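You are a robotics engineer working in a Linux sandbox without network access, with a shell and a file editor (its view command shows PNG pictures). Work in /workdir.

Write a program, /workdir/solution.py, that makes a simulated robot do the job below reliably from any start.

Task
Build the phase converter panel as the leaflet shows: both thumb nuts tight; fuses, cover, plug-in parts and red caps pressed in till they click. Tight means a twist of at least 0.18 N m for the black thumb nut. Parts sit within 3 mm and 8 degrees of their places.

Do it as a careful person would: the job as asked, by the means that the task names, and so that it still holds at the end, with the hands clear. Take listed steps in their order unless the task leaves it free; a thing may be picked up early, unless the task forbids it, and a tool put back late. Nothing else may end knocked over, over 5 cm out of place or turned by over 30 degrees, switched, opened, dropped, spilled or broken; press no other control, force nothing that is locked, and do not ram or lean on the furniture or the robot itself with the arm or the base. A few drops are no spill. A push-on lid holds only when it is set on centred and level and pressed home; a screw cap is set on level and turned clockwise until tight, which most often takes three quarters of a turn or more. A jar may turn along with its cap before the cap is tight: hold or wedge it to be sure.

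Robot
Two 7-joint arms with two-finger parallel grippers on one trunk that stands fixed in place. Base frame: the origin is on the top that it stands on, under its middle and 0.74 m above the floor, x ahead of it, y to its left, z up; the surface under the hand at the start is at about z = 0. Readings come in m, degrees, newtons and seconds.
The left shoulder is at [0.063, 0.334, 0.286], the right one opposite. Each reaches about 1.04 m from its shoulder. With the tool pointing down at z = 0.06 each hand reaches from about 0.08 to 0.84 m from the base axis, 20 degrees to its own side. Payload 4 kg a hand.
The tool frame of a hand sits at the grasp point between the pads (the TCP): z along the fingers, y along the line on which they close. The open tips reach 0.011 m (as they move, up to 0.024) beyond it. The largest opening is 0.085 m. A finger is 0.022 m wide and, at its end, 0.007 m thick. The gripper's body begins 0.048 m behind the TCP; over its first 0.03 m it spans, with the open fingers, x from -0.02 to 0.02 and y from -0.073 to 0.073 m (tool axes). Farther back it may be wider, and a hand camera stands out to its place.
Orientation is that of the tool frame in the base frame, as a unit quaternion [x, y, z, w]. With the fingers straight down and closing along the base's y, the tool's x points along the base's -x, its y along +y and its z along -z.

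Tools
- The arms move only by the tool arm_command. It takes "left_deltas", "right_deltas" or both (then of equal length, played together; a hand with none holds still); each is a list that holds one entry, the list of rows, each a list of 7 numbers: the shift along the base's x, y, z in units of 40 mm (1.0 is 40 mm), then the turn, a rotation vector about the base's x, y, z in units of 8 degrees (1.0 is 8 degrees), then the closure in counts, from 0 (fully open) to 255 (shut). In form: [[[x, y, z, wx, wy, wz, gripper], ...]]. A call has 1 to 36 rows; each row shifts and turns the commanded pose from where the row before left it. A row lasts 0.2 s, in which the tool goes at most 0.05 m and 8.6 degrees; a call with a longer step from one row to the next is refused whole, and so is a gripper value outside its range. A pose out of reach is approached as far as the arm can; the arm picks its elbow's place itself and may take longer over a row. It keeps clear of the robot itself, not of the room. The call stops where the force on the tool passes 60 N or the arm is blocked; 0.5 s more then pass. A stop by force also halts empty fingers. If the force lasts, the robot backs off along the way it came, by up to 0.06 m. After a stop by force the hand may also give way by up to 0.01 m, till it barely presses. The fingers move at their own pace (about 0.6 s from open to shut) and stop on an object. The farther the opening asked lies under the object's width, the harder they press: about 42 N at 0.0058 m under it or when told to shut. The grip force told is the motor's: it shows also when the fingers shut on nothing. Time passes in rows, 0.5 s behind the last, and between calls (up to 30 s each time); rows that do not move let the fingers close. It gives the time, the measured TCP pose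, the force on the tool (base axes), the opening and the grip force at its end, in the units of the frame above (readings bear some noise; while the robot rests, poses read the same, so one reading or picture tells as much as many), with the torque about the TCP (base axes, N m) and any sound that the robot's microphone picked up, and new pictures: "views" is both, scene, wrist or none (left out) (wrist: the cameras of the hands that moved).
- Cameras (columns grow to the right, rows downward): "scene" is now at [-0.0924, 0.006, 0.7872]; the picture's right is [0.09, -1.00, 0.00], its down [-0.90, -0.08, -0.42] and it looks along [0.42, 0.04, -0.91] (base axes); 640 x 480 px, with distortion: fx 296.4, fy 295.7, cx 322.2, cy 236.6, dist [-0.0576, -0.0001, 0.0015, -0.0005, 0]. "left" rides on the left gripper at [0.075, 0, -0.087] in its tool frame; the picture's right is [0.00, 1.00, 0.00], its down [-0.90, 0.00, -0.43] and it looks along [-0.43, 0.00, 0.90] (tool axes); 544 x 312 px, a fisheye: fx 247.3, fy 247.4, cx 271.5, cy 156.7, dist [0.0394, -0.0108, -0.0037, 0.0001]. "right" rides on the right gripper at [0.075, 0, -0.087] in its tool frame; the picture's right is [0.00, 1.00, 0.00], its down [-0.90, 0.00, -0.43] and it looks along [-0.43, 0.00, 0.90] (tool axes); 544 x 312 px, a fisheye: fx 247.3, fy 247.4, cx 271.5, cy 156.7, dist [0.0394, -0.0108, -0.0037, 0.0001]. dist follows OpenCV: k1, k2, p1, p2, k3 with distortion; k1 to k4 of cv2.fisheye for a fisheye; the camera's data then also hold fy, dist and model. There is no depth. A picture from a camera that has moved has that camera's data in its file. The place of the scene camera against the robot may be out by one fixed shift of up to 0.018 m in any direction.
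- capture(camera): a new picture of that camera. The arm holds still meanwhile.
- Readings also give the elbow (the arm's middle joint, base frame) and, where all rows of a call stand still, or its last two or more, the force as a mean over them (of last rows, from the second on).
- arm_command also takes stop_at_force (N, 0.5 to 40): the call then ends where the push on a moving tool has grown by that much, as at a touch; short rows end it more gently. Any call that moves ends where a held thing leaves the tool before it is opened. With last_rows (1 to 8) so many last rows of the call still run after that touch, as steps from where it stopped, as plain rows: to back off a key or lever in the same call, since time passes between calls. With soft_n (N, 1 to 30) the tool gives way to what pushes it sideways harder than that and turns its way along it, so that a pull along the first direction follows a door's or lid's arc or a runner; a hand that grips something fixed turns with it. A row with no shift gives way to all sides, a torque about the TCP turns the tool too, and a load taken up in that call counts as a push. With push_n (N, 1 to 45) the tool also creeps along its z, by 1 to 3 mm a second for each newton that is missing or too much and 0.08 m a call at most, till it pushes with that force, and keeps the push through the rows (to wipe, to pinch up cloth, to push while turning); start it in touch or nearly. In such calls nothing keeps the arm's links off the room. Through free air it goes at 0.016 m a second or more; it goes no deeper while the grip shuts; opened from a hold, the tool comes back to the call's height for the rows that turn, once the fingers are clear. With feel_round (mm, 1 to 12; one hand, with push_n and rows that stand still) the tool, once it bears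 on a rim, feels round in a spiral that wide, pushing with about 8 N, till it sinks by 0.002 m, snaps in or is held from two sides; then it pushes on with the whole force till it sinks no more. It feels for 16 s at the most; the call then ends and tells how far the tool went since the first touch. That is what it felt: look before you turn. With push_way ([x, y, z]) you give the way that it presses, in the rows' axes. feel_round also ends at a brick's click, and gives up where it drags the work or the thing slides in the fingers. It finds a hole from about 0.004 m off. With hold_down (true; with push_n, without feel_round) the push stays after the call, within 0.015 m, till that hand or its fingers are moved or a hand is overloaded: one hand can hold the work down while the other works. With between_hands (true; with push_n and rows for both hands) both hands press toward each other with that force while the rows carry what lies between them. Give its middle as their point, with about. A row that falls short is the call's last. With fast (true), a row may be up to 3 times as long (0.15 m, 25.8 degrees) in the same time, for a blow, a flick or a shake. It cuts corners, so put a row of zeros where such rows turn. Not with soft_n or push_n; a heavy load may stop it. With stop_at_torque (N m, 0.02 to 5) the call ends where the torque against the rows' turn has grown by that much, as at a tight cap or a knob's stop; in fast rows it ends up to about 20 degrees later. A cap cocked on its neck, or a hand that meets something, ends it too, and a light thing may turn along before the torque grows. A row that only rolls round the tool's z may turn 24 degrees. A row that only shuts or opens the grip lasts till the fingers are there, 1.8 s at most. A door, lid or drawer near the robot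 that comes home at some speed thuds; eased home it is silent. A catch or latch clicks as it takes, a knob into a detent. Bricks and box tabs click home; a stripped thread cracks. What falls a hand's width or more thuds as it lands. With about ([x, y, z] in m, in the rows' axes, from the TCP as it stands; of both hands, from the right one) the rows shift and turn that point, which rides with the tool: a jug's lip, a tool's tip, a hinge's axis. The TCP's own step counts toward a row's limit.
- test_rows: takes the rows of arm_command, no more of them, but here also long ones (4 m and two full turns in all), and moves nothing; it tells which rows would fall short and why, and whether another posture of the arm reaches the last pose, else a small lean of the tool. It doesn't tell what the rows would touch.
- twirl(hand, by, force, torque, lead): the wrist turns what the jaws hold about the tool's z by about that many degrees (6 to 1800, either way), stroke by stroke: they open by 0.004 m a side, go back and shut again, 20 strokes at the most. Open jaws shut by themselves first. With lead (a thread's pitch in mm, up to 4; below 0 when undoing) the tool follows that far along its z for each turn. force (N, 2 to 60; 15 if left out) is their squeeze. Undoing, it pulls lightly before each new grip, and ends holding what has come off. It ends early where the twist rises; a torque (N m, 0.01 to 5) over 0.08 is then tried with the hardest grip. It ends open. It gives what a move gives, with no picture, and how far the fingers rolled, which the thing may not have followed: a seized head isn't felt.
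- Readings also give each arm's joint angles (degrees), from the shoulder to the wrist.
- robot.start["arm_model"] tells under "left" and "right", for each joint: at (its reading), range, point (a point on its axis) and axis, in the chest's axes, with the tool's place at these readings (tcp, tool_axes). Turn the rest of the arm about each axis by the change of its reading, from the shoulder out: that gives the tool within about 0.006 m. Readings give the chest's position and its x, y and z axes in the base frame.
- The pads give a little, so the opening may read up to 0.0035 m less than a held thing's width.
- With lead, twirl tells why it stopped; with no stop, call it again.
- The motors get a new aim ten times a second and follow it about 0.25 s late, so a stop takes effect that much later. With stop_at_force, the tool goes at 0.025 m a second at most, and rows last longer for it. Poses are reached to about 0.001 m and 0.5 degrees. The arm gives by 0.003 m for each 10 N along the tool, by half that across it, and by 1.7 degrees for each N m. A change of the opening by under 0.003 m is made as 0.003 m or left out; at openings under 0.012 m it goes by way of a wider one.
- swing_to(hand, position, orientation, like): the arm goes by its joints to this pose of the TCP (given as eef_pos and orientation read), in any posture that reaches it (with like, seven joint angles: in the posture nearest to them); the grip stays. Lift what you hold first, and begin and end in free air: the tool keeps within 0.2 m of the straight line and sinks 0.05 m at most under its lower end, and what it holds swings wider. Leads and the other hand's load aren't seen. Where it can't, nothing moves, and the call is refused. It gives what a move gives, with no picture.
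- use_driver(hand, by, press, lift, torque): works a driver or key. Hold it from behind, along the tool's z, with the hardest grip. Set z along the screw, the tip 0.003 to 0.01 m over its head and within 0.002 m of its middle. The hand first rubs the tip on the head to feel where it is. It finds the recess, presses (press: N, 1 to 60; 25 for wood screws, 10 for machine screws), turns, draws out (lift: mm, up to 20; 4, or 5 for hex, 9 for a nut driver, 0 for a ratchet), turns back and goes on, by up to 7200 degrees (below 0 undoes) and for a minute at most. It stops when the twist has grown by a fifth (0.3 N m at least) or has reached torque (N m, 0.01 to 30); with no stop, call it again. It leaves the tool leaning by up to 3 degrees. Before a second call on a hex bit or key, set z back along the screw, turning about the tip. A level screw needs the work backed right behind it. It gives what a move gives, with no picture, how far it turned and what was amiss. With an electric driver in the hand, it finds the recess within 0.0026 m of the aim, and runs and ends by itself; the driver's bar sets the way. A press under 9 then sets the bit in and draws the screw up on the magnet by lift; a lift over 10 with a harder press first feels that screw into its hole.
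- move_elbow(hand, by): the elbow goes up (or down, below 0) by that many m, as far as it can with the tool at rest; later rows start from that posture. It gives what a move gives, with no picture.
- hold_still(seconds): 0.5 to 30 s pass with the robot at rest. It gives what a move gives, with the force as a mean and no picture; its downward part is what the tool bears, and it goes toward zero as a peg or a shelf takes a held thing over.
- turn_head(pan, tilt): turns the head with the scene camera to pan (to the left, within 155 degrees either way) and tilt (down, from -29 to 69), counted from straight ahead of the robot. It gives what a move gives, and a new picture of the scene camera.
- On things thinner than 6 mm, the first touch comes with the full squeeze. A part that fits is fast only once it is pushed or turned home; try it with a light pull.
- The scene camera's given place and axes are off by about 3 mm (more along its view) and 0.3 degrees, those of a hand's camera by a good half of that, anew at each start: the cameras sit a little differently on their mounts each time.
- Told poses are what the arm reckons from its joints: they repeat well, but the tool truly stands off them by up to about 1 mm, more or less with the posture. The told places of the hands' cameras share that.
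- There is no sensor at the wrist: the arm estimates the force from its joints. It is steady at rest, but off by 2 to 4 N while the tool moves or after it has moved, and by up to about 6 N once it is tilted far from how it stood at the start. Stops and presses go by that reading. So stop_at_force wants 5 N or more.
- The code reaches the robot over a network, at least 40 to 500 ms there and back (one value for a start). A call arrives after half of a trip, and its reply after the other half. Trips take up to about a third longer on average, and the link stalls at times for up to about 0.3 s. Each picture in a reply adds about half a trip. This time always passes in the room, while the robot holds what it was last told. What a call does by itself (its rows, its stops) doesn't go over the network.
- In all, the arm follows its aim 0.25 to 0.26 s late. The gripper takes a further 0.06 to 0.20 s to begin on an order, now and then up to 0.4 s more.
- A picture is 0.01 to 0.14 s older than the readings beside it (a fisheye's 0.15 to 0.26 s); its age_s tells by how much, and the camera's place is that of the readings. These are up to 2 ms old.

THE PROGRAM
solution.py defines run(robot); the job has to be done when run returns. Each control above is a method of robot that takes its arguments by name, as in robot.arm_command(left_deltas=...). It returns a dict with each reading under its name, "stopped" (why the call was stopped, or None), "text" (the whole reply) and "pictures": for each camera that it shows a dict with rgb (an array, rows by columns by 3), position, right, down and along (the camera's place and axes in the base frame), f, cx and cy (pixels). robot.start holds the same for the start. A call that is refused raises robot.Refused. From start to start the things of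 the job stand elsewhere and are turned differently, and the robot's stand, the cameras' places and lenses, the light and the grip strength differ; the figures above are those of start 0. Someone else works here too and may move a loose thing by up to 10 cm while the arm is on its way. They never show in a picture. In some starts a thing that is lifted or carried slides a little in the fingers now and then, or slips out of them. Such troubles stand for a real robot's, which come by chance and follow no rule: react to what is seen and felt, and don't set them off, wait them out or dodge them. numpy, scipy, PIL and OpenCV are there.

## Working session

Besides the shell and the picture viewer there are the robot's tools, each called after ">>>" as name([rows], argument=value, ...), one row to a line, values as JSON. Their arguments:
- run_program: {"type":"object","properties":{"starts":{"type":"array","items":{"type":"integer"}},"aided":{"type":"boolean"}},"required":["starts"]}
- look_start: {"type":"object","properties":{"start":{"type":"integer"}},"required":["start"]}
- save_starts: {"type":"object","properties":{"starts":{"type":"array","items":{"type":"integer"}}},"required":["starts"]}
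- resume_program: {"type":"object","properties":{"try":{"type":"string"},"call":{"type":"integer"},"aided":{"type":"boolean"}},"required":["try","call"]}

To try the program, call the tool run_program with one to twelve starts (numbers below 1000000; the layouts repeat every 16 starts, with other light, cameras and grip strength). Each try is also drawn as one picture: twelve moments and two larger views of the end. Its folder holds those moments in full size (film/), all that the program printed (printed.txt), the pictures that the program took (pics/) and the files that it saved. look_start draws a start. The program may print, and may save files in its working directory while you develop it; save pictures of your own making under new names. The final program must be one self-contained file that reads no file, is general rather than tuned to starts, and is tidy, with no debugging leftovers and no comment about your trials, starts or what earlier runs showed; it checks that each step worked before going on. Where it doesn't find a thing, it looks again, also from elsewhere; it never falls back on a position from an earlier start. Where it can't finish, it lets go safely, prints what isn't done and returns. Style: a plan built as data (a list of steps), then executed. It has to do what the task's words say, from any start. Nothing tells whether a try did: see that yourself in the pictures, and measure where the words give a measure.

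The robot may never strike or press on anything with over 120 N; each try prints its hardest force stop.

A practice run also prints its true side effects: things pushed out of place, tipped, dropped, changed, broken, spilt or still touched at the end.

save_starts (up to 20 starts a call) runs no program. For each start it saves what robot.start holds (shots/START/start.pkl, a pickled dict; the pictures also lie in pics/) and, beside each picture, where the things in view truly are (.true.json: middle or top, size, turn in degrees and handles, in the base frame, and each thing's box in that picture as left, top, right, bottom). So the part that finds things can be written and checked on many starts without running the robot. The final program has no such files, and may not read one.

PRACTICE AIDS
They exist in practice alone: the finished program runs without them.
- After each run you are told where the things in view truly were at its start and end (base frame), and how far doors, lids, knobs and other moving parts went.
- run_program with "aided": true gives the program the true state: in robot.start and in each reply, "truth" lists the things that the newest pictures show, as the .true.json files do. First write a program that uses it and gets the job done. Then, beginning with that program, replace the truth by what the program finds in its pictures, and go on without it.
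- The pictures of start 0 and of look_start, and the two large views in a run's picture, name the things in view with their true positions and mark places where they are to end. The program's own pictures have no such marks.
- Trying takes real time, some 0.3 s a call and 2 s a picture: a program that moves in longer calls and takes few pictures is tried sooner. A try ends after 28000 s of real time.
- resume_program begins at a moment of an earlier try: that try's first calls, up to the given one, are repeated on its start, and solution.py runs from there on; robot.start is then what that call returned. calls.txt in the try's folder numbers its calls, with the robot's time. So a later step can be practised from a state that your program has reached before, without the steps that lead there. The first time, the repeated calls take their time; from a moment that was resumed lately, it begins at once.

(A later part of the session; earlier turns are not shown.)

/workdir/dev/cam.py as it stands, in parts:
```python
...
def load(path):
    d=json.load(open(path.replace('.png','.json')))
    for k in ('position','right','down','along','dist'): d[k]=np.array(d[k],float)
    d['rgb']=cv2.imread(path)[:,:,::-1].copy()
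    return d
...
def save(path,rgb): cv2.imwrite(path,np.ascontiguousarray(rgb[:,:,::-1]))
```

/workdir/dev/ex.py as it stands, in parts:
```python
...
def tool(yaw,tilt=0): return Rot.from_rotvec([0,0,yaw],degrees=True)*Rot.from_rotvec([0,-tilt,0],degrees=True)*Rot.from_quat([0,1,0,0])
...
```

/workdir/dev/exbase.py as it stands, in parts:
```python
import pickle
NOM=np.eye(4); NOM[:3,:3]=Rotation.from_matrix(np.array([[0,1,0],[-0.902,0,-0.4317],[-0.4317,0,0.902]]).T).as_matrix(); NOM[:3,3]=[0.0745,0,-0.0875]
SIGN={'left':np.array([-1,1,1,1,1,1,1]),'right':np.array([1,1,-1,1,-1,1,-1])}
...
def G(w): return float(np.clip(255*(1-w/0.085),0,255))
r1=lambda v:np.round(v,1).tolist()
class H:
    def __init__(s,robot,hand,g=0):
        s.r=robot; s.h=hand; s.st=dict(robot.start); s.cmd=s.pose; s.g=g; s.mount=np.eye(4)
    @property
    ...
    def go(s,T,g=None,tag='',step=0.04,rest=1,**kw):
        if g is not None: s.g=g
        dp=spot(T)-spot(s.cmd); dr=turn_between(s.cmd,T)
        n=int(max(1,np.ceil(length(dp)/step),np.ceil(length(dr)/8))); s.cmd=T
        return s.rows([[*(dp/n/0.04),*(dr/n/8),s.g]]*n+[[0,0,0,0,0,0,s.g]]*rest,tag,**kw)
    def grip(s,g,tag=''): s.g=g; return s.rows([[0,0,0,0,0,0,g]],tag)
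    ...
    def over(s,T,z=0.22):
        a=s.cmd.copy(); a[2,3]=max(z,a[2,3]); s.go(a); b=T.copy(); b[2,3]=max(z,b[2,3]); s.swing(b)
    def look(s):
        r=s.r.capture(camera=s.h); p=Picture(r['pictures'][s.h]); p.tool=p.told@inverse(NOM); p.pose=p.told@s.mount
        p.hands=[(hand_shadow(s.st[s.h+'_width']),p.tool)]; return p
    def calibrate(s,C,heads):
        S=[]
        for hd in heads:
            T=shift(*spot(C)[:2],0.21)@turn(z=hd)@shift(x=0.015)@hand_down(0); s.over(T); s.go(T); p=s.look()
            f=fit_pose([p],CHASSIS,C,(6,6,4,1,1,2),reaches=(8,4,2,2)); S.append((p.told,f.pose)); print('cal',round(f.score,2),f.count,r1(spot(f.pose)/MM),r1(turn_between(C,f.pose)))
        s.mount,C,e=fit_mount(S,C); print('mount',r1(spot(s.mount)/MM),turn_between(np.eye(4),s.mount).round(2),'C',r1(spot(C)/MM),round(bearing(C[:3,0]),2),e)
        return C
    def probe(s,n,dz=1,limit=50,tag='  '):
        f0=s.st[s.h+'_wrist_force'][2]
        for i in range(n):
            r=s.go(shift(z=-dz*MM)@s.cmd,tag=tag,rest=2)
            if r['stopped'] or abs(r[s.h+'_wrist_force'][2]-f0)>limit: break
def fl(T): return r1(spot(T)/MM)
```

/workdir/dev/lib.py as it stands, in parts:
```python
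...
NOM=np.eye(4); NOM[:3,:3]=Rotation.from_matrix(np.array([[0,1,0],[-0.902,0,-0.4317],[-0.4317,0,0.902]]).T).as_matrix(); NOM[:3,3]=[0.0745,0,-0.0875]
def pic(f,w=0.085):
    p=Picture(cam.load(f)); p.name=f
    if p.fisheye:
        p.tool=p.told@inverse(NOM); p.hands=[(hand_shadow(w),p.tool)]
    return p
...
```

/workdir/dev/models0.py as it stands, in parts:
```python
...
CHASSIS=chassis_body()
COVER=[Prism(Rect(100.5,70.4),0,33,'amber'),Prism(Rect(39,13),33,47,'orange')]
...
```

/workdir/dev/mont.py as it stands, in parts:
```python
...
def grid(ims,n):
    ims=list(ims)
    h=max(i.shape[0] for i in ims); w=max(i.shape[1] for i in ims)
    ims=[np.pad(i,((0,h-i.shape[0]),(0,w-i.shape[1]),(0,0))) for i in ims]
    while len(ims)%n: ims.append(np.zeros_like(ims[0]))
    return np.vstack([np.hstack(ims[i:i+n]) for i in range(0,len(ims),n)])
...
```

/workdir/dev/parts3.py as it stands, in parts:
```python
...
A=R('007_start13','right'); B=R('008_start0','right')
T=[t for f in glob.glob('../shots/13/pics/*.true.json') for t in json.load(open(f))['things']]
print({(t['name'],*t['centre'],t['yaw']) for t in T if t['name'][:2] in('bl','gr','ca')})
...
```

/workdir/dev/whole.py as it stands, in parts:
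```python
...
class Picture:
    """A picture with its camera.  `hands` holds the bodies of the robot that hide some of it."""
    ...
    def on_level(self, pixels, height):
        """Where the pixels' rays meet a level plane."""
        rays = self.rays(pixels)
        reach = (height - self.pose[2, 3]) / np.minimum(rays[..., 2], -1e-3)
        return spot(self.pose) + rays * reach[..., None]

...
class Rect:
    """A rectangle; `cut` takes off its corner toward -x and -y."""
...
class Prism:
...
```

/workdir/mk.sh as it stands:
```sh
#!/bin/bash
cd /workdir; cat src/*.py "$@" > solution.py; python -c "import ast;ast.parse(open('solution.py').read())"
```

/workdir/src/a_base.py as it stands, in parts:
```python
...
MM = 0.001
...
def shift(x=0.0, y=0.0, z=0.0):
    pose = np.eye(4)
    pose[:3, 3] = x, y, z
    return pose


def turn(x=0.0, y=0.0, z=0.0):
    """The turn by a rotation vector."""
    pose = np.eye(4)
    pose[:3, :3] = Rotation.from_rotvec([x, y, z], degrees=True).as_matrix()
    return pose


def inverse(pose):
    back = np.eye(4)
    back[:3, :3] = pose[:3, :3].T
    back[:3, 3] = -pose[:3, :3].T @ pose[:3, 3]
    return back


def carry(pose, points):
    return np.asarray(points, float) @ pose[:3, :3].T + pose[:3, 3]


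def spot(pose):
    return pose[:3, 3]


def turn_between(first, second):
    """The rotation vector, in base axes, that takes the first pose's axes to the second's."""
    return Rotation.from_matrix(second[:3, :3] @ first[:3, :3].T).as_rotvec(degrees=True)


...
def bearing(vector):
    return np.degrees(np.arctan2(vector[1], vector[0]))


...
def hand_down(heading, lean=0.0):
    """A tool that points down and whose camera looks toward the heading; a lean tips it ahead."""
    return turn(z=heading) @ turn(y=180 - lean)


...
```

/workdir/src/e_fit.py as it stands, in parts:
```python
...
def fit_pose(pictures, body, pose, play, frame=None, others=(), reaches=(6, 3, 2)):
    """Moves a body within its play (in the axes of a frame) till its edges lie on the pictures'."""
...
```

>>> run_program(starts=[8], aided=true)

```text
start 8: the program ran to its end; ended at 174 s after 105 calls; force stops 0; side effects: none; picture: runs/009_start8/film.png
truly, at the start (base frame, m): panel chassis middle [0.322, -0.001, 0.056], turned -89.0 degrees; run capacitor middle [0.539, 0.387, 0.044], turned 123.0 degrees; start capacitor middle [0.512, 0.197, 0.044], turned -24.0 degrees; run capacitor middle [0.347, 0.442, 0.044], turned -90.0 degrees; brown clamp strap middle [0.328, 0.286, 0.016], turned -82.0 degrees; red terminal cap middle [0.057, 0.136, 0.009], turned -26.0 degrees; red terminal cap middle [0.203, 0.055, 0.009], turned -96.0 degrees; red terminal cap middle [0.467, 0.291, 0.009], turned -21.0 degrees; black thumb nut middle [0.471, -0.145, 0.008], turned 176.0 degrees; black thumb nut middle [0.447, -0.207, 0.008], turned 14.0 degrees; white contactor middle [0.474, -0.487, 0.022], turned -8.0 degrees; blue start relay middle [0.498, -0.041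, 0.017], turned -22.0 degrees; green terminal block middle [0.41, -0.302, 0.01], turned 147.0 degrees; cartridge fuse middle [0.14, 0.013, 0.007], turned 166.0 degrees; cartridge fuse middle [0.367, -0.214, 0.007], turned 30.0 degrees; cartridge fuse middle [0.327, -0.352, 0.007], turned -116.0 degrees
truly, at the end (base frame, m): panel chassis middle [0.322, -0.001, 0.056], turned -90.0 degrees; run capacitor middle [0.539, 0.387, 0.044], turned 123.0 degrees; start capacitor middle [0.512, 0.197, 0.044], turned -24.0 degrees; run capacitor middle [0.347, 0.442, 0.044], turned -90.0 degrees; brown clamp strap middle [0.328, 0.286, 0.016], turned -82.0 degrees; red terminal cap middle [0.057, 0.136, 0.009], turned -26.0 degrees; red terminal cap middle [0.203, 0.055, 0.009], turned -96.0 degrees; red terminal cap middle [0.467, 0.291, 0.009], turned -21.0 degrees; black thumb nut middle [0.471, -0.145, 0.008], turned 176.0 degrees; black thumb nut middle [0.447, -0.207, 0.008], turned 14.0 degrees; white contactor middle [0.474, -0.487, 0.022], turned -8.0 degrees; blue start relay middle [0.498, -0.041, 0.017], turned -22.0 degrees; green terminal block middle [0.41, -0.302, 0.01], turned 147.0 degrees; cartridge fuse middle [0.282, -0.077, 0.05], turned 91.0 degrees; cartridge fuse middle [0.283, -0.013, 0.05], turned 90.0 degrees; cartridge fuse middle [0.282, -0.045, 0.05], turned -90.0 degrees
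3 0.1 F [-0.9, -0.4, 0.7] T [-0.07, -0.08, -0.25] {}
fuse 0.8762247634382039 [139.4, 15.6, 7.0] 76.42419215154185 76
down 144.5 None p [139.3, 15.8, 25.6] d [-0.1, 0.2, -0.4] [-0.0, 0.0, -0.1] w 0.0304 0.0 F [-0.3, -1.7, -0.3] T [0.04, 0.1, 0.11] {}
grip 145.6 None p [139.2, 16.1, 26.3] d [-0.2, 0.5, 0.3] [-0.0, 0.0, -0.1] w 0.0136 46.1 F [0.2, -2.3, -1.3] T [0.19, 0.14, 0.03] {}
up 146.9 None p [139.1, 15.8, 85.8] d [-0.3, 0.2, -0.2] [-0.0, 0.0, -0.1] w 0.0136 45.0 F [-0.9, -2.4, -0.8] T [-0.08, -0.05, -0.24] {}
held 0.8598333796420944 [0.0, 0.0, 19.0] [0.5, 0.3, 18.6]
chassis 0.7105348819547235 [321.9, 1.1, 1.2] -89.55817819990479
hover 154.7 None p [284.6, -75.3, 83.2] d [0.3, 0.4, 0.2] [-0.0, 0.1, 0.1] w 0.0136 45.2 F [-0.8, -3.3, 2.1] T [0.15, 0.08, 0.02] {}
   156.0 None p [284.3, -75.6, 80.9] d [0.0, 0.1, -0.1] [-0.0, 0.1, 0.1] w 0.0136 46.1 F [0.7, -2.0, 1.4] T [0.02, 0.27, 0.0] {}
   157.2 None p [284.4, -75.6, 78.7] d [0.1, 0.1, -0.3] [-0.0, 0.1, 0.1] w 0.0136 46.2 F [1.4, -2.6, 0.5] T [0.06, 0.39, 0.03] {}
   158.7 None p [284.7, -75.4, 76.9] d [0.4, 0.3, -0.1] [-0.0, 0.1, 0.1] w 0.0136 45.3 F [2.1, -1.5, -1.4] T [-0.1, 0.53, 0.1] {}
   160.0 None p [284.6, -77.1, 75.3] d [0.3, -1.4, 0.3] [-0.1, 0.1, 0.0] w 0.0136 45.6 F [-0.2, -5.4, 3.1] T [0.18, 0.16, 0.03] {}
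   161.2 None p [284.6, -76.8, 74.7] d [0.3, -1.1, 1.7] [-0.1, 0.1, 0.0] w 0.0136 45.7 F [-0.7, -5.3, 5.4] T [0.04, 0.19, 0.02] {}
   162.6 None p [284.8, -77.0, 74.0] d [0.5, -1.3, 3.0] [-0.1, 0.1, 0.0] w 0.0136 45.2 F [0.0, -5.6, 7.8] T [0.0, 0.33, 0.03] {}
   163.8 None p [284.7, -77.0, 73.5] d [0.4, -1.3, 4.5] [-0.1, 0.1, 0.0] w 0.0136 45.8 F [-0.7, -5.6, 11.4] T [-0.06, 0.35, -0.01] {}
   165.1 None p [284.4, -77.0, 69.8] d [0.1, -1.3, 2.8] [-0.1, -0.0, 0.0] w 0.0136 45.9 F [1.9, -6.2, 7.1] T [-0.07, 0.36, 0.04] {'heard': 'snap'}
   166.4 None p [284.4, -77.0, 69.5] d [0.1, -1.3, 4.5] [-0.1, 0.1, 0.0] w 0.0136 45.7 F [0.0, -6.3, 11.4] T [-0.07, 0.4, 0.01] {}
   167.7 None p [284.6, -76.9, 69.1] d [0.3, -1.2, 6.1] [-0.1, 0.1, 0.0] w 0.0136 46.0 F [-0.4, -7.0, 16.3] T [-0.04, 0.55, 0.04] {}
   169.0 None p [284.6, -76.9, 69.1] d [0.3, -1.2, 8.1] [-0.1, 0.1, 0.0] w 0.0136 46.0 F [-1.7, -8.1, 22.0] T [-0.07, 0.35, 0.02] {}
   170.2 None p [284.6, -76.9, 69.1] d [0.3, -1.2, 10.1] [-0.1, 0.1, 0.0] w 0.0136 46.2 F [-2.4, -8.8, 27.0] T [-0.09, 0.36, 0.02] {}
open 172.0 None p [284.2, -77.0, 71.9] d [-0.4, -0.1, -0.2] [0.0, 0.0, 0.0] w 0.0243 0.1 F [-1.2, -2.3, -0.6] T [0.15, 0.0, -0.17] {}
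```

```bash
cd /workdir; cut -c1-190 runs/009_start8/printed.txt | head -48; tail -3 runs/009_start8/calls.txt
```

```text
cal 0.78 1396 [321.5, 0.3, -0.6] [0.1, 0.2, -0.6]
cal 0.84 1519 [321.9, 0.4, -0.6] [0.2, -0.0, -0.6]
cal 0.8 1461 [322.3, 0.8, -0.8] [0.1, 0.3, -0.6]
cal 0.75 1641 [321.3, 0.9, -0.9] [0.1, 0.3, -0.5]
mount [0.7, 0.5, -0.6] [ 0.07 -0.05 -0.03] C [321.7, 0.6, -0.0] -89.55 0.9206500281684149
fuse 0.905554413822163 [366.9, -212.9, 7.0] -60.329475754553776 -60
down 69.2 None p [366.5, -213.1, 25.6] d [-0.4, -0.2, -0.4] [0.0, 0.0, 0.2] w 0.0304 0.0 F [0.6, -2.4, -0.1] T [0.16, 0.35, 0.13] {}
grip 70.5 None p [366.5, -213.1, 25.8] d [-0.4, -0.2, -0.2] [0.0, -0.2, 0.2] w 0.0136 45.6 F [0.6, -2.5, 0.2] T [0.17, 0.34, 0.13] {}
up 71.8 None p [366.8, -212.6, 86.1] d [-0.1, 0.3, 0.1] [0.0, -0.2, 0.2] w 0.0136 45.7 F [-0.1, -0.2, -0.1] T [-0.28, -0.02, -0.03] {}
held 0.8492621376665417 [0.0, 0.0, 19.0] [-2.3, 0.4, 17.5]
chassis 0.7646021107358763 [322.0, 0.9, 0.8] -89.52304120459246
hover 79.3 None p [281.6, -11.9, 83.0] d [-0.2, -0.2, -0.0] [0.2, 0.1, -0.1] w 0.0136 45.5 F [-0.7, -1.3, 0.6] T [-0.09, -0.05, -0.11] {}
    time: 79.3
left_eef_pos: [0.3, 0.5997, 0.3003]
left_orientation: [-0.383, 0.924, 0.0, -0.002]
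left_wrist_force: [-0.9, -1.3, 0.9]
left_wrist_torque: [0.08, -0.12, 0.02]
left_width: 0.0851
left_grasp_force: 0.0
left_joint angles: [-41.0, 8.2, 8.7, 98.9, -1.2, 73.1, -175.0]
left_elbow: [0.103, 0.374, 0.702]
right_eef_pos: [0.2816, -0.0119, 0.083]
right_orientation: [-0.003, 1.0, 0.002, -0.001]
right_wrist_force: [-0.7, -1.3, 0.6]
right_wrist_torque: [-0.09, -0.05, -0.11]
right_width: 0.0136
right_grasp_force: 45.5
right_joint angles: [52.9, 29.8, -2.5, 115.6, 1.7, 34.5, 123.8]
right_elbow: [0.1899, -0.1669, 0.6509]
right joints allow a turn about the tool's z of: [360.0, -110.0]
chest position: [0.0001, 0.0002, 0.286]
chest axes: [[1.0, 0.0, 0.0], [0.0, 1.0, 0.0], [0.0, 0.0, 1.0]]
head pan, tilt: [-3.9, 62.6]
   80.6 None p [281.6, -12.0, 80.9] d [-0.2, -0.3, -0.1] [0.2, 0.1, -0.1] w 0.0136 46.2 F [-0.2, -1.4, 0.4] T [-0.15, 0.0, -0.11] {}
   81.8 None p [281.7, -11.7, 79.1] d [-0.1, 0.0, 0.1] [0.2, 0.1, -0.1] w 0.0136 45.9 F [0.7, -3.3, 0.5] T [0.14, 0.13, -0.09] {}
   83.1 None p [281.8, -11.8, 77.1] d [0.0, -0.1, 0.1] [0.2, 0.1, -0.1] w 0.0136 46.1 F [0.8, -1.0, -0.1] T [-0.13, 0.23, -0.12] {}
   84.4 None p [281.7, -13.0, 75.1] d [-0.1, -1.3, 0.1] [0.1, 0.2, -0.1] w 0.0136 45.4 F [1.0, -4.8, 1.9] T [-0.13, 0.19, 0.11] {}
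   85.7 None p [281.8, -13.0, 74.3] d [0.0, -1.3, 1.3] [0.1, 0.1, -0.1] w 0.0136 45.7 F [1.0, -3.8, 5.1] T [-0.18, 0.23, 0.15] {}
   87.0 None p [281.8, -13.3, 73.6] d [0.0, -1.6, 2.6] [0.2, 0.1, -0.1] w 0.0136 45.6 F [0.4, -3.5, 7.9] T [-0.3, 0.23, 0.1] {}
   88.2 None p [281.8, -13.4, 73.1] d [0.0, -1.7, 4.1] [0.2, 0.1, -0.1] w 0.0136 45.3 F [-0.1, -4.2, 10.3] T [-0.3, 0.23, 0.1] {}
   89.5 None p [281.7, -13.2, 69.6] d [-0.1, -1.5, 2.6] [0.1, 0.0, -0.1] w 0.0136 45.8 F [-0.9, -5.2, 7.6] T [-0.14, 0.03, 0.01] {'heard': 'snap'}
   90.8 None p [281.9, -13.1, 68.5] d [0.1, -1.4, 3.5] [0.1, 0.0, -0.1] w 0.0136 45.8 F [-1.1, -5.6, 9.4] T [-0.13, 0.05, 0.02] {}
   92.1 None p [282.0, -13.1, 68.4] d [0.2, -1.4, 5.4] [0.1, 0.1, -0.1] w 0.0136 46.0 F [-1.5, -6.6, 13.9] T [-0.15, 0.12, 0.0] {}
   93.4 None p [282.0, -13.1, 68.4] d [0.2, -1.4, 7.4] [0.1, 0.1, -0.1] w 0.0136 45.4 F [-2.2, -7.6, 18.7] T [-0.19, 0.12, 0.0] {}
   94.7 None p [282.0, -13.0, 68.4] d [0.2, -1.3, 9.4] [0.1, 0.1, -0.1] w 0.0136 45.4 F [-2.8, -8.5, 23.4] T [-0.21, 0.16, 0.02] {}
open 96.4 None p [281.9, -13.0, 71.4] d [-0.1, 0.0, 0.0] [0.0, 0.0, 0.0] w 0.0243 0.1 F [-1.1, -1.8, -0.8] T [0.07, -0.16, -0.15] {}
fuse 0.9358628888797965 [327.2, -350.9, 7.0] -25.930394886968 -26
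down 106.2 None p [327.1, -350.9, 25.8] d [-0.1, -0.0, -0.2] [0.1, 0.1, 0.1] w 0.0304 0.2 F [0.2, -1.0, -1.1] T [-0.17, 0.02, 0.08] {}
103 173.3 s arm_command
104 173.5 s capture
105 173.8 s capture
```

```bash
cd /workdir/dev; python - <<'E'
from lib import *
fs=sorted(glob.glob('../runs/009_start8/pics/*right.png')); print(len(fs))
ims=[cam.load(f)['rgb'][::-1,::-1] for f in fs[5:10]+fs[15:]]
ims=[(255*(i/255.)**0.7).astype(np.uint8) for i in ims]
save('../pics/a.png',grid(ims[:9],3))
E
```

```text
20
```

View /workdir/pics/a.png

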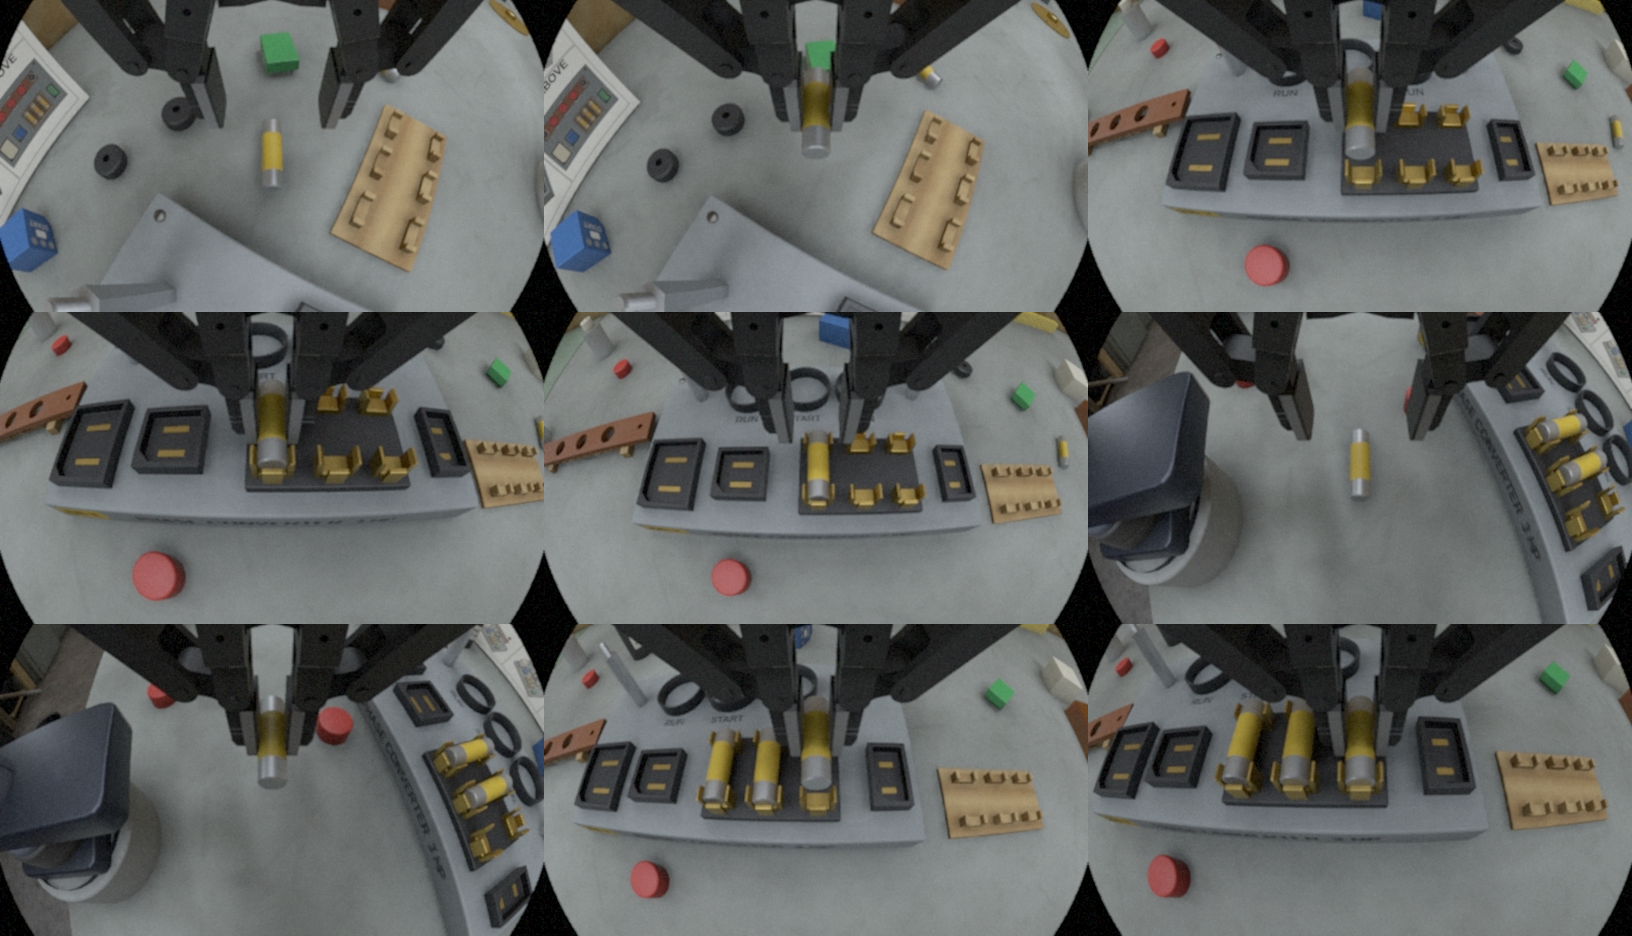

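```bash
cd /workdir; cut -c1-150 runs/009_start8/printed.txt | sed -n 49,66p; cd dev; python -c "
import pickle
P,pose,m=pickle.load(open('chas2.2.pkl','rb')); print({k:round(float(v),1) for k,v in P.items()},pose[:3,3])"
```

```text
grip 107.5 None p [327.3, -351.0, 26.0] d [0.1, -0.1, 0.0] [0.1, 0.1, 0.1] w 0.0136 46.1 F [0.0, -1.2, -1.1] T [-0.16, -0.03, 0.06] {}
up 108.8 None p [327.1, -350.4, 86.3] d [-0.1, 0.5, 0.3] [0.1, 0.1, 0.1] w 0.0136 45.7 F [1.1, -2.0, 0.0] T [0.04, 0.27, -0.12] {}
held 0.6085287024519007 [0.0, 0.0, 19.0] [-1.0, 0.4, 17.9]
chassis 0.7444327530345453 [321.9, 0.7, 1.3] -89.55183780753002
hover 117.6 None p [282.0, -45.7, 82.9] d [-0.1, 0.0, -0.1] [0.1, 0.0, 0.0] w 0.0136 45.6 F [-1.0, -0.7, 0.4] T [-0.13, 0.07, 0.03] {}
   118.9 None p [282.0, -45.7, 80.9] d [-0.1, 0.0, -0.1] [-0.0, -0.0, 0.0] w 0.0136 46.2 F [-0.3, -2.0, -0.7] T [0.07, 0.14, 0.1] {}
   120.2 None p [281.9, -45.8, 79.0] d [-0.2, -0.1, -0.0] [-0.0, -0.0, 0.0] w 0.0136 45.8 F [-0.7, -1.4, 1.4] T [0.0, 0.04, 0.1] {}
   121.5 None p [282.1, -45.6, 76.8] d [0.0, 0.1, -0.2] [-0.0, -0.0, 0.0] w 0.0136 46.0 F [-0.1, -2.4, 1.0] T [0.15, 0.2, 0.06] {}
   122.7 None p [282.3, -45.3, 75.0] d [0.2, 0.4, -0.0] [0.1, 0.0, 0.0] w 0.0136 46.0 F [0.4, -2.3, 1.5] T [0.29, 0.24, 0.03] {}
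   124.0 None p [282.4, -45.2, 74.4] d [0.3, 0.5, 1.4] [0.1, 0.0, 0.0] w 0.0136 45.6 F [-0.1, -2.9, 4.9] T [0.23, 0.21, -0.01] {}
   125.3 None p [282.5, -45.4, 73.5] d [0.4, 0.3, 2.5] [0.2, -0.1, 0.0] w 0.0136 45.0 F [-0.9, -1.1, 6.4] T [0.15, 0.13, 0.0] {}
   126.6 None p [282.6, -45.3, 73.0] d [0.5, 0.4, 4.0] [0.1, 0.0, -0.1] w 0.0136 45.4 F [-1.0, -2.7, 9.5] T [0.09, 0.21, 0.01] {}
   127.9 None p [282.6, -45.4, 72.0] d [0.5, 0.3, 5.0] [0.2, -0.1, 0.0] w 0.0136 45.1 F [-1.3, -1.5, 12.0] T [0.14, 0.17, 0.0] {}
   129.2 None p [282.7, -45.3, 68.3] d [0.6, 0.4, 3.3] [0.2, -0.2, 0.0] w 0.0136 46.1 F [0.6, -0.5, 7.7] T [0.08, 0.16, -0.03] {'heard': 'snap'}
   130.4 None p [282.8, -45.2, 68.2] d [0.7, 0.5, 5.2] [0.1, 0.0, -0.1] w 0.0136 45.1 F [-0.9, -2.8, 13.3] T [0.06, 0.29, -0.03] {}
   131.7 None p [282.8, -45.3, 68.2] d [0.7, 0.4, 7.2] [0.2, 0.0, -0.1] w 0.0136 45.8 F [-1.6, -2.2, 17.8] T [0.04, 0.31, -0.05] {}
   133.0 None p [282.8, -45.3, 68.2] d [0.7, 0.4, 9.2] [0.2, 0.0, -0.1] w 0.0136 45.9 F [-2.2, -3.2, 22.8] T [0.01, 0.35, -0.04] {}
open 135.0 None p [282.5, -45.5, 71.2] d [-0.3, -0.2, 0.0] [0.0, 0.0, 0.0] w 0.0243 0.1 F [-0.9, -0.4, 0.7] T [-0.07, -0.08, -0.25] {}
{'top': 29.4, 'ro': 23.9, 'ri': 20.7, 'rx': 0.0, 'rp': 52.2, 'ry': 46.4, 'rt': 41.3, 'cx': -112.4, 'cy': -39.8, 'ct': 41.0, 'bx': -48.1, 'by': -39.9, 'bt': 41.2, 'wall': 7.9, 'gap': 1.6, 'floor': 32.8, 'csw': 22.1, 'csy': 13.5, 'bsw': 17.1, 'bsy': 8.5, 'gsw': 10.0, 'gsy': 10.0, 'sd': 4.0, 'gx': 125.4, 'gy': -39.9, 'gt': 40.9, 'fw': 92.8, 'fd': 62.9, 'fx': 44.1, 'fy': -40.0, 'ft': 37.1, 'fp': 32.1, 'ky': 20.8, 'kw': 13.1, 'kd': 9.7, 'kt': 42.5, 'jw': 1.5, 'jx': 9.7, 'jt': 53.9, 'ew': 9.5, 'ed': 2.5, 'ey': 27.5, 'et': 50.0, 'pr': 6.7, 'px': 104.2, 'py': 46.4, 'pt': 96.8, 'sr': 2.9, 'pw': 298.6, 'pd':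 168.4, 'st': 111.2} [3.15104819e-01 2.00200108e-01 1.70449241e-08]
```

```bash
cd /workdir/dev; cat > t2.py <<'E'
from lib import *
exec(open('models0.py').read())
fs=sorted(glob.glob('../runs/009_start8/pics/*right.png'))
mount=shift(.0007,.0005,-.0006)@turn(.07,-.05,-.03)
C=shift(.3217,.0006,0)@turn(z=-89.55)
for i,w in ((1,.085),(2,.085),(3,.085),(4,.085),(7,.014),(8,.014),(9,.024),(12,.014),(13,.014),(14,.024),(17,.014),(18,.014),(19,.024)):
    p=pic(fs[i],w); p.pose=p.told@mount
    f=fit_pose([p],CHASSIS,C,(3,3,3,.5,.5,1),reaches=(5,3,2,2))
    print(i,round(f.score,2),(spot(f.pose)/MM).round(1),turn_between(C,f.pose).round(2),'seat1',(carry(f.pose,[.012,-.04,.05])/MM).round(1),'tool',(spot(p.tool)/MM).round(1))
print(open(fs[8].replace('.png','.json')).read()); print(open(fs[8].replace('.png','.true.json')).read()[:300] if os.path.exists(fs[8].replace('.png','.true.json')) else '')
E
python t2.py
```

```text
1 0.78 [3.218e+02 7.000e-01 1.000e-01] [ 0.07  0.28 -0.03] seat1 [282.1 -11.7  50.2] tool [328.9 -12.4 209.6]
2 0.84 [3.216e+02 7.000e-01 1.000e-01] [0.12 0.02 0.  ] seat1 [281.7 -11.7  50.1] tool [335.    5.1 209.5]
3 0.8 [ 3.219e+02  6.000e-01 -1.000e-01] [ 0.01  0.21 -0.  ] seat1 [282.2 -11.7  50. ] tool [319.3  14.1 209.4]
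4 0.75 [ 3.214e+02  5.000e-01 -2.000e-01] [0.12 0.18 0.03] seat1 [281.7 -11.9  49.9] tool [3.075e+02 3.000e-01 2.096e+02]
7 0.76 [322.1   0.9   0.9] [ 0.1  -0.27  0.03] seat1 [282.  -11.5  50.6] tool [280.8 -10.4  98.7]
8 0.77 [321.9   0.9   0.8] [ 0.04 -0.16 -0.01] seat1 [281.8 -11.5  50.7] tool [280.8 -11.9  67.9]
9 0.75 [3.217e+02 6.000e-01 2.000e-01] [-0.05 -0.11 -0.05] seat1 [281.7 -11.6  50.1] tool [280.4 -10.8 119. ]
12 0.75 [322.1   0.7   1.4] [ 0.06 -0.32 -0.  ] seat1 [281.9 -11.6  51.2] tool [281.  -44.7  98.8]
13 0.74 [322.1   0.9   0.9] [ 0.09 -0.27  0.03] seat1 [281.9 -11.5  50.7] tool [281.5 -44.   67.7]
14 0.75 [321.8   0.7   0.5] [ 0.03 -0.18  0.02] seat1 [281.7 -11.6  50.3] tool [280.8 -44.8 118.7]
17 0.71 [322.1   1.1   1.2] [ 0.06 -0.27 -0.01] seat1 [281.9 -11.3  51. ] tool [283.  -74.7  98.7]
18 0.71 [322.2   1.    1. ] [-0.01 -0.33 -0.02] seat1 [282.  -11.3  50.7] tool [283.7 -75.7  68.2]
19 0.73 [321.9   0.9   0.7] [ 0.01 -0.18  0.02] seat1 [281.8 -11.4  50.5] tool [283.1 -74.8 119.5]
{"position": [0.2066, -0.0127, 0.1556], "right": [-0.0076, 1.0, 0.0029], "down": [0.9034, 0.0057, 0.4288], "along": [0.4287, 0.0059, -0.9034], "f": 247.3, "cx": 271.5, "cy": 156.7, "fy": 247.4, "dist": [0.0394, -0.0108, -0.0037, 0.0001], "model": "fisheye", "age_s": 0.191}
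```

```bash
cd /workdir/dev; python - <<'E'
from lib import *
for s in range(16):
    st=pickle.load(open(f'../shots/{s}/start.pkl','rb')); out=[]
    for h in ('left','right'):
        T=shift(*st[h+'_eef_pos']); T[:3,:3]=Rotation.from_quat(st[h+'_orientation']).as_matrix()
        p=Picture(st['pictures'][h]); M=inverse(T)@p.told
        out.append(f"{(spot(M)/MM).round(1)} {turn_between(NOM,M).round(2)} hd {bearing(-T[:3,0]):.0f}")
    print(s,*out)
print(st['pictures']['left'].keys(), st['pictures']['left']['position'], st['left_eef_pos'],st['left_orientation'])
E
head -30 ../runs/007_start13/printed.txt | cut -c1-150
```

```text
0 [ 74.9   0.1 -87.9] [ 0.03 -0.01  0.05] hd -0 [ 73.8   0.5 -86.9] [0.06 0.01 0.02] hd 0
1 [ 74.9  -0.1 -87.7] [ 0.12 -0.01 -0.02] hd 0 [ 74.5   1.2 -86.8] [ 0.12  0.07 -0.05] hd -0
2 [ 74.6  -0.6 -87.8] [-0.07  0.06  0.05] hd -0 [ 73.9  -0.9 -87.3] [-0.06  0.1   0.15] hd 0
3 [ 75.2  -0.2 -87.5] [ 0.03  0.21 -0.02] hd -0 [ 74.5  -0.9 -87. ] [ 0.02  0.24 -0.01] hd -0
4 [ 75.   -0.  -87.6] [0.14 0.06 0.01] hd 0 [ 73.5  -0.3 -87.2] [ 0.13  0.17 -0.01] hd -0
5 [ 74.7  -0.1 -88.1] [-0.1   0.18 -0.07] hd -0 [ 73.3   0.5 -87. ] [-0.09  0.24  0.01] hd 0
6 [ 75.2  -0.5 -87.7] [-0.01  0.14 -0.07] hd -0 [ 75.6  -1.1 -87.3] [ 0.02  0.19 -0.04] hd -0
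7 [ 75.4  -0.3 -87.5] [0.04 0.08 0.  ] hd -0 [ 75.5  -1.  -87.2] [0.04 0.1  0.01] hd 0
8 [ 75.1   0.1 -87.6] [-0.04  0.06 -0.06] hd -0 [ 75.5   1.3 -87.2] [-0.11  0.09  0.02] hd -0
9 [ 75.1   0.2 -87.5] [ 0.09  0.12 -0.07] hd 0 [ 75.5   1.4 -87. ] [ 0.03  0.16 -0.07] hd -0
10 [ 74.6   0.4 -87.7] [0.01 0.12 0.05] hd -0 [ 74.2   0.9 -87.3] [-0.    0.15  0.05] hd -0
11 [ 75.2   0.2 -87.5] [-0.04  0.15 -0.07] hd 0 [ 76.   -0.6 -87.1] [-0.04  0.11 -0.02] hd 0
12 [ 75.5  -0.3 -87.7] [-0.09  0.11  0.04] hd 0 [ 75.5  -1.6 -87.2] [-0.02  0.22 -0.  ] hd -0
13 [ 74.8   0.3 -87.7] [0.05 0.09 0.13] hd 0 [ 73.7   0.4 -87.1] [-0.06  0.1   0.05] hd -0
14 [ 75.1   0.1 -87.7] [-0.09  0.05  0.03] hd -0 [ 73.7  -0.7 -87. ] [-0.08  0.06 -0.02] hd -0
15 [ 75.   -0.  -87.6] [-0.08  0.04  0.02] hd 0 [ 75.8  -0.8 -87. ] [-0.05  0.15 -0.  ] hd -0
dict_keys(['position', 'right', 'down', 'along', 'f', 'cx', 'cy', 'fy', 'dist', 'model', 'age_s', 'rgb']) [0.408  0.2487 0.409 ] [0.483, 0.2489, 0.3214] [-0.001, 1.0, 0.0, 0.0]
go right 4.9 None [0.3502, -0.3505, 0.3001] [0.0, 1.0, 0.0, 0.001] [70.9, -8.1, 68.4, 110.6, 7.9, 72.4, 175.0] 0.0851 [0.2, 1.4, 0.1] 0.1
swing left 8.3 None [0.3348, 0.2002, 0.24] [0.462, 0.887, 0.002, 0.001] [30.1, 4.0, 5.2, 115.8, -0.2, 60.1, -149.7] 0.0851 [-0.4, 1.5, 0.0] 0.1
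go left 9.7 None [0.3347, 0.1999, 0.2] [0.465, 0.885, -0.002, -0.002] [24.4, 7.9, -0.6, 120.0, -0.1, 52.4, -149.4] 0.0851 [-0.2, 0.4, 2.0] 0.0
go left 11.1 None [0.3355, 0.2003, 0.16] [0.466, 0.885, 0.001, 0.0] [24.8, 12.1, -0.4, 124.3, 0.4, 43.6, -150.0] 0.0851 [0.3, 0.8, 0.6] 0.0
go left 12.6 None [0.3346, 0.1992, 0.2002] [0.463, 0.886, -0.001, 0.0] [24.8, 7.7, -0.3, 120.2, 0.0, 52.2, -149.9] 0.0851 [0.1, 0.5, -1.1] 0.1
go left 15.6 None [0.3348, 0.2013, 0.1999] [0.907, 0.42, -0.002, 0.001] [17.3, 7.9, -8.3, 120.1, 1.2, 52.1, -75.9] 0.0851 [-0.1, -0.6, 0.3] 0.1
go left 16.8 None [0.335, 0.1993, 0.1598] [0.907, 0.42, 0.001, 0.0] [18.4, 12.4, -8.1, 124.2, 2.7, 43.6, -77.9] 0.0851 [0.7, 0.7, 2.3] 0.1
go left 18.2 None [0.3349, 0.2006, 0.2008] [0.907, 0.42, 0.001, 0.0] [17.8, 7.9, -8.1, 120.0, 1.6, 52.1, -76.5] 0.0851 [0.0, -0.1, -0.4] 0.0
go left 21.2 None [0.3351, 0.1995, 0.1993] [0.976, -0.218, 0.001, -0.001] [10.4, 8.5, -16.8, 119.9, 3.4, 51.9, -4.0] 0.0851 [-0.5, -0.5, 0.8] 0.0
go left 22.4 None [0.3344, 0.2, 0.1602] [0.976, -0.218, -0.003, 0.0] [11.2, 13.0, -16.3, 123.8, 5.1, 44.1, -5.6] 0.0851 [0.5, -1.2, 1.9] 0.1
go left 23.7 None [0.3352, 0.1995, 0.1995] [0.975, -0.222, 0.004, 0.002] [9.9, 8.3, -16.9, 120.2, 2.9, 51.5, -2.8] 0.0851 [1.2, -0.8, -0.2] 0.1
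go left 26.7 None [0.3354, 0.2008, 0.2013] [-0.642, 0.767, 0.001, 0.001] [1.7, 9.2, -26.4, 119.4, 5.3, 52.5, 69.1] 0.0851 [-0.8, 0.6, 0.2] 0.1
go left 28.1 None [0.3347, 0.1999, 0.1598] [-0.642, 0.767, 0.001, 0.001] [3.7, 13.9, -25.5, 123.8, 8.8, 44.0, 65.2] 0.0851 [1.1, -0.3, 2.3] 0.0
go left 29.5 None [0.3357, 0.2, 0.1995] [-0.639, 0.769, -0.001, 0.002] [1.7, 9.3, -26.6, 119.6, 5.5, 52.1, 69.2] 0.0851 [-1.6, 0.7, -0.4] 0.1
go left 32.5 None [0.3342, 0.2003, 0.2007] [-0.041, 0.999, 0.002, -0.003] [-8.2, 10.8, -38.3, 119.0, 8.4, 53.1, 140.6] 0.0851 [0.6, 2.3, 1.0] 0.1
go left 33.9 None [0.3351, 0.1998, 0.1603] [-0.042, 0.999, -0.002, -0.002] [-5.7, 15.7, -36.7, 123.4, 12.8, 44.7, 136.1] 0.0851 [0.4, 0.2, 1.5] 0.0
go left 35.2 None [0.3356, 0.2001, 0.2] [-0.041, 0.999, -0.001, 0.003] [-8.7, 10.6, -38.7, 119.5, 8.5, 52.2, 140.6] 0.0851 [0.5, 0.5, 0.2] 0.1
go left 36.6 None [0.3346, 0.2, 0.2403] [-0.041, 0.999, 0.004, 0.002] [-10.4, 6.6, -39.2, 114.5, 5.3, 60.5, 144.1] 0.0851 [-0.1, -1.4, -1.1] 0.1
swing left 39.2 None [0.2754, 0.2902, 0.2402] [-0.17, 0.985, -0.001, 0.002] [9.8, -7.8, -0.3, 126.9, 0.0, 60.7, 150.3] 0.0851 [0.8, -1.3, 0.4] 0.2
go left 40.8 None [0.2745, 0.2898, 0.1595] [-0.17, 0.985, 0.001, 0.0] [9.9, 1.7, -0.4, 137.3, 0.1, 41.0, 150.0] 0.0851 [-1.0, -0.1, 1.7] 0.0
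go left 42.0 None [0.275, 0.2897, 0.1257] [-0.166, 0.986, 0.0, -0.004] [9.6, 7.7, -0.5, 140.7, -0.2, 32.0, 151.0] 0.0851 [-0.6, 0.3, 1.4] 0.0
go left 43.2 None [0.2745, 0.2902, 0.1594] [-0.17, 0.985, 0.0, 0.001] [9.6, 1.6, -0.7, 137.4, 0.1, 40.9, 150.1] 0.0851 [1.3, -0.2, 0.1] 0.1
go left 46.8 None [0.275, 0.2902, 0.1592] [0.863, -0.504, -0.003, 0.0] [12.0, 1.9, 1.8, 137.1, 0.0, 41.3, 50.4] 0.0851 [0.0, -0.6, 1.0] 0.0
go left 48.0 None [0.275, 0.2901, 0.1254] [0.863, -0.504, 0.003, 0.0] [11.6, 7.2, 1.8, 141.4, -0.7, 31.1, 51.4] 0.0851 [0.8, 1.4, 2.9] 0.0
go left 49.2 None [0.2751, 0.2901, 0.1598] [0.864, -0.504, 0.0, 0.0] [11.7, 1.6, 1.6, 137.3, 0.0, 41.0, 50.4] 0.0851 [-0.2, 1.2, -0.3] 0.1
go left 52.8 None [0.2754, 0.29, 0.1598] [0.942, 0.337, -0.001, -0.001] [13.9, 1.7, 3.8, 137.3, -0.2, 41.2, -49.3] 0.0851 [1.5, -0.7, -0.6] 0.1
go left 54.0 None [0.2745, 0.2904, 0.1253] [0.942, 0.337, -0.001, -0.001] [13.5, 7.4, 3.8, 141.2, -1.0, 31.6, -48.3] 0.0851 [1.4, -1.2, 1.5] 0.0
go left 55.3 None [0.2757, 0.2896, 0.1603] [0.941, 0.337, 0.001, 0.001] [13.9, 1.4, 3.7, 137.4, -0.2, 41.0, -49.5] 0.0851 [0.5, 0.4, 0.3] 0.0
go left 58.9 None [0.2741, 0.2894, 0.1599] [0.345, 0.938, 0.004, 0.001] [16.1, 1.3, 5.2, 137.7, 0.5, 40.8, -150.9] 0.0851 [1.5, -0.4, 0.0] 0.0
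go left 60.1 None [0.2749, 0.2902, 0.1249] [0.345, 0.939, -0.002, 0.0] [14.9, 7.4, 5.7, 141.3, -1.9, 31.4, -147.3] 0.0851 [0.2, -1.4, 3.6] 0.2
```

```bash
cd /workdir
python - <<'E'
s=open('dev/exbase.py').read()
s=s.replace("NOM[:3,3]=[0.0745,0,-0.0875]","NOM[:3,3]=[0.075,0,-0.0875]")
s=s.replace("p.tool=p.told@inverse(NOM); p.pose=p.told@s.mount","s.st.update({k:v for k,v in r.items() if k.startswith(s.h)}); p.tool=p.told@inverse(NOM); off=spot(s.pose)-spot(p.tool); p.tool[:3,3]+=off; p.told=p.tool@NOM; p.pose=p.told@s.mount; s.log.append((r['pictures'][s.h],p.tool,p.pose,s.st[s.h+'_width'],tag)); pickle.dump(s.log,open(s.h+'.pkl','wb')); print('look',len(s.log)-1,r1(off/MM))")
s=s.replace("def look(s):","def look(s,tag=''):").replace("s.mount=np.eye(4)","s.mount=np.eye(4); s.log=[]")
open('dev/exbase.py','w').write(s)
E
cat > dev/e2.py <<'E'
def run(robot):
    R=H(robot,'right',G(0.05))
    C=shift(0.322,-0.001,0)@turn(z=-89.5)
    C=R.calibrate(C,(180,100,20,-60))
    sc=Picture(robot.capture(camera='scene')['pictures']['scene']); c=sc.on_level(np.array([503,200.]),0.033); print(c)
    T=shift(*c[:2],0.14)@hand_down(0); R.over(T); R.go(T,0); p=R.look('cover')
    f=max((fit_pose([p],COVER,shift(c[0]+dx,c[1]+dy,0)@turn(z=a),(8,8,0,0,0,8),reaches=(12,6,3,2)) for a in (-20,-10,0,10,20) for dx in (-.01,0,.01) for dy in (-.01,0,.01)),key=lambda f:f.score)
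    print('cover',f.score,fl(f.pose),bearing(f.pose[:3,0]))
    T=f.pose@shift(z=0.0345+0.0245)@hand_down(0); R.go(shift(z=0.03)@T,G(0.04)); R.go(T,tag='down'); R.grip(255,'grip'); held=inverse(R.cmd)@f.pose
    R.go(shift(z=0.06)@T,tag='up'); p=R.look('cover held')
    f=fit_pose([p],COVER,p.tool@held,(3,2,2,2,3,2),frame=p.tool); print('held',f.score,fl(held),fl(inverse(p.tool)@f.pose),r1(turn_between(held,inverse(p.tool)@f.pose)))
    S=C@shift(0.044,-0.04,0.030)@turn(z=180)@inverse(held)
    R.over(S); R.go(shift(z=0.04)@S); R.look('cover over'); R.go(shift(z=0.014)@S,tag='hover'); R.probe(16,2,45); R.look('cover in')
    R.go(shift(z=0.001)@R.pose,G(0.04),'open',rest=3); R.go(shift(z=0.05)@S); R.look('cover done')
    for name,w,d,h,col,x,y,sx,free in (('green',20,40,28,'green',.41,-.302,125,(.36,-.33)),('relay',34,34,46,'blue',.498,-.041,-48,(.36,-.33)),('contactor',44,54,55,'cream',.474,-.487,-112,(.36,-.33))):
        body=[Prism(Rect(w,d,cut=6),-h/2,h/2,col)]; ps=[]
        for hd in (-45,45,135):
            T=shift(x,y,0.13)@hand_down(hd); R.over(T); R.go(T,0); ps.append(R.look(name))
        fs=sorted((fit_pose(ps,body,shift(x,y,w/2000)@turn(z=a)@turn(y=-90),(4,4,0,0,0,8),reaches=(10,5,3,2)) for a in range(0,360,10)),key=lambda f:-f.score)
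        print(name,[(round(f.score,2),round(bearing(f.pose[:3,2]))) for f in fs[:8]],fl(fs[0].pose))
E
./mk.sh dev/models0.py dev/exbase.py dev/e2.py
```

```text
(no output)
```

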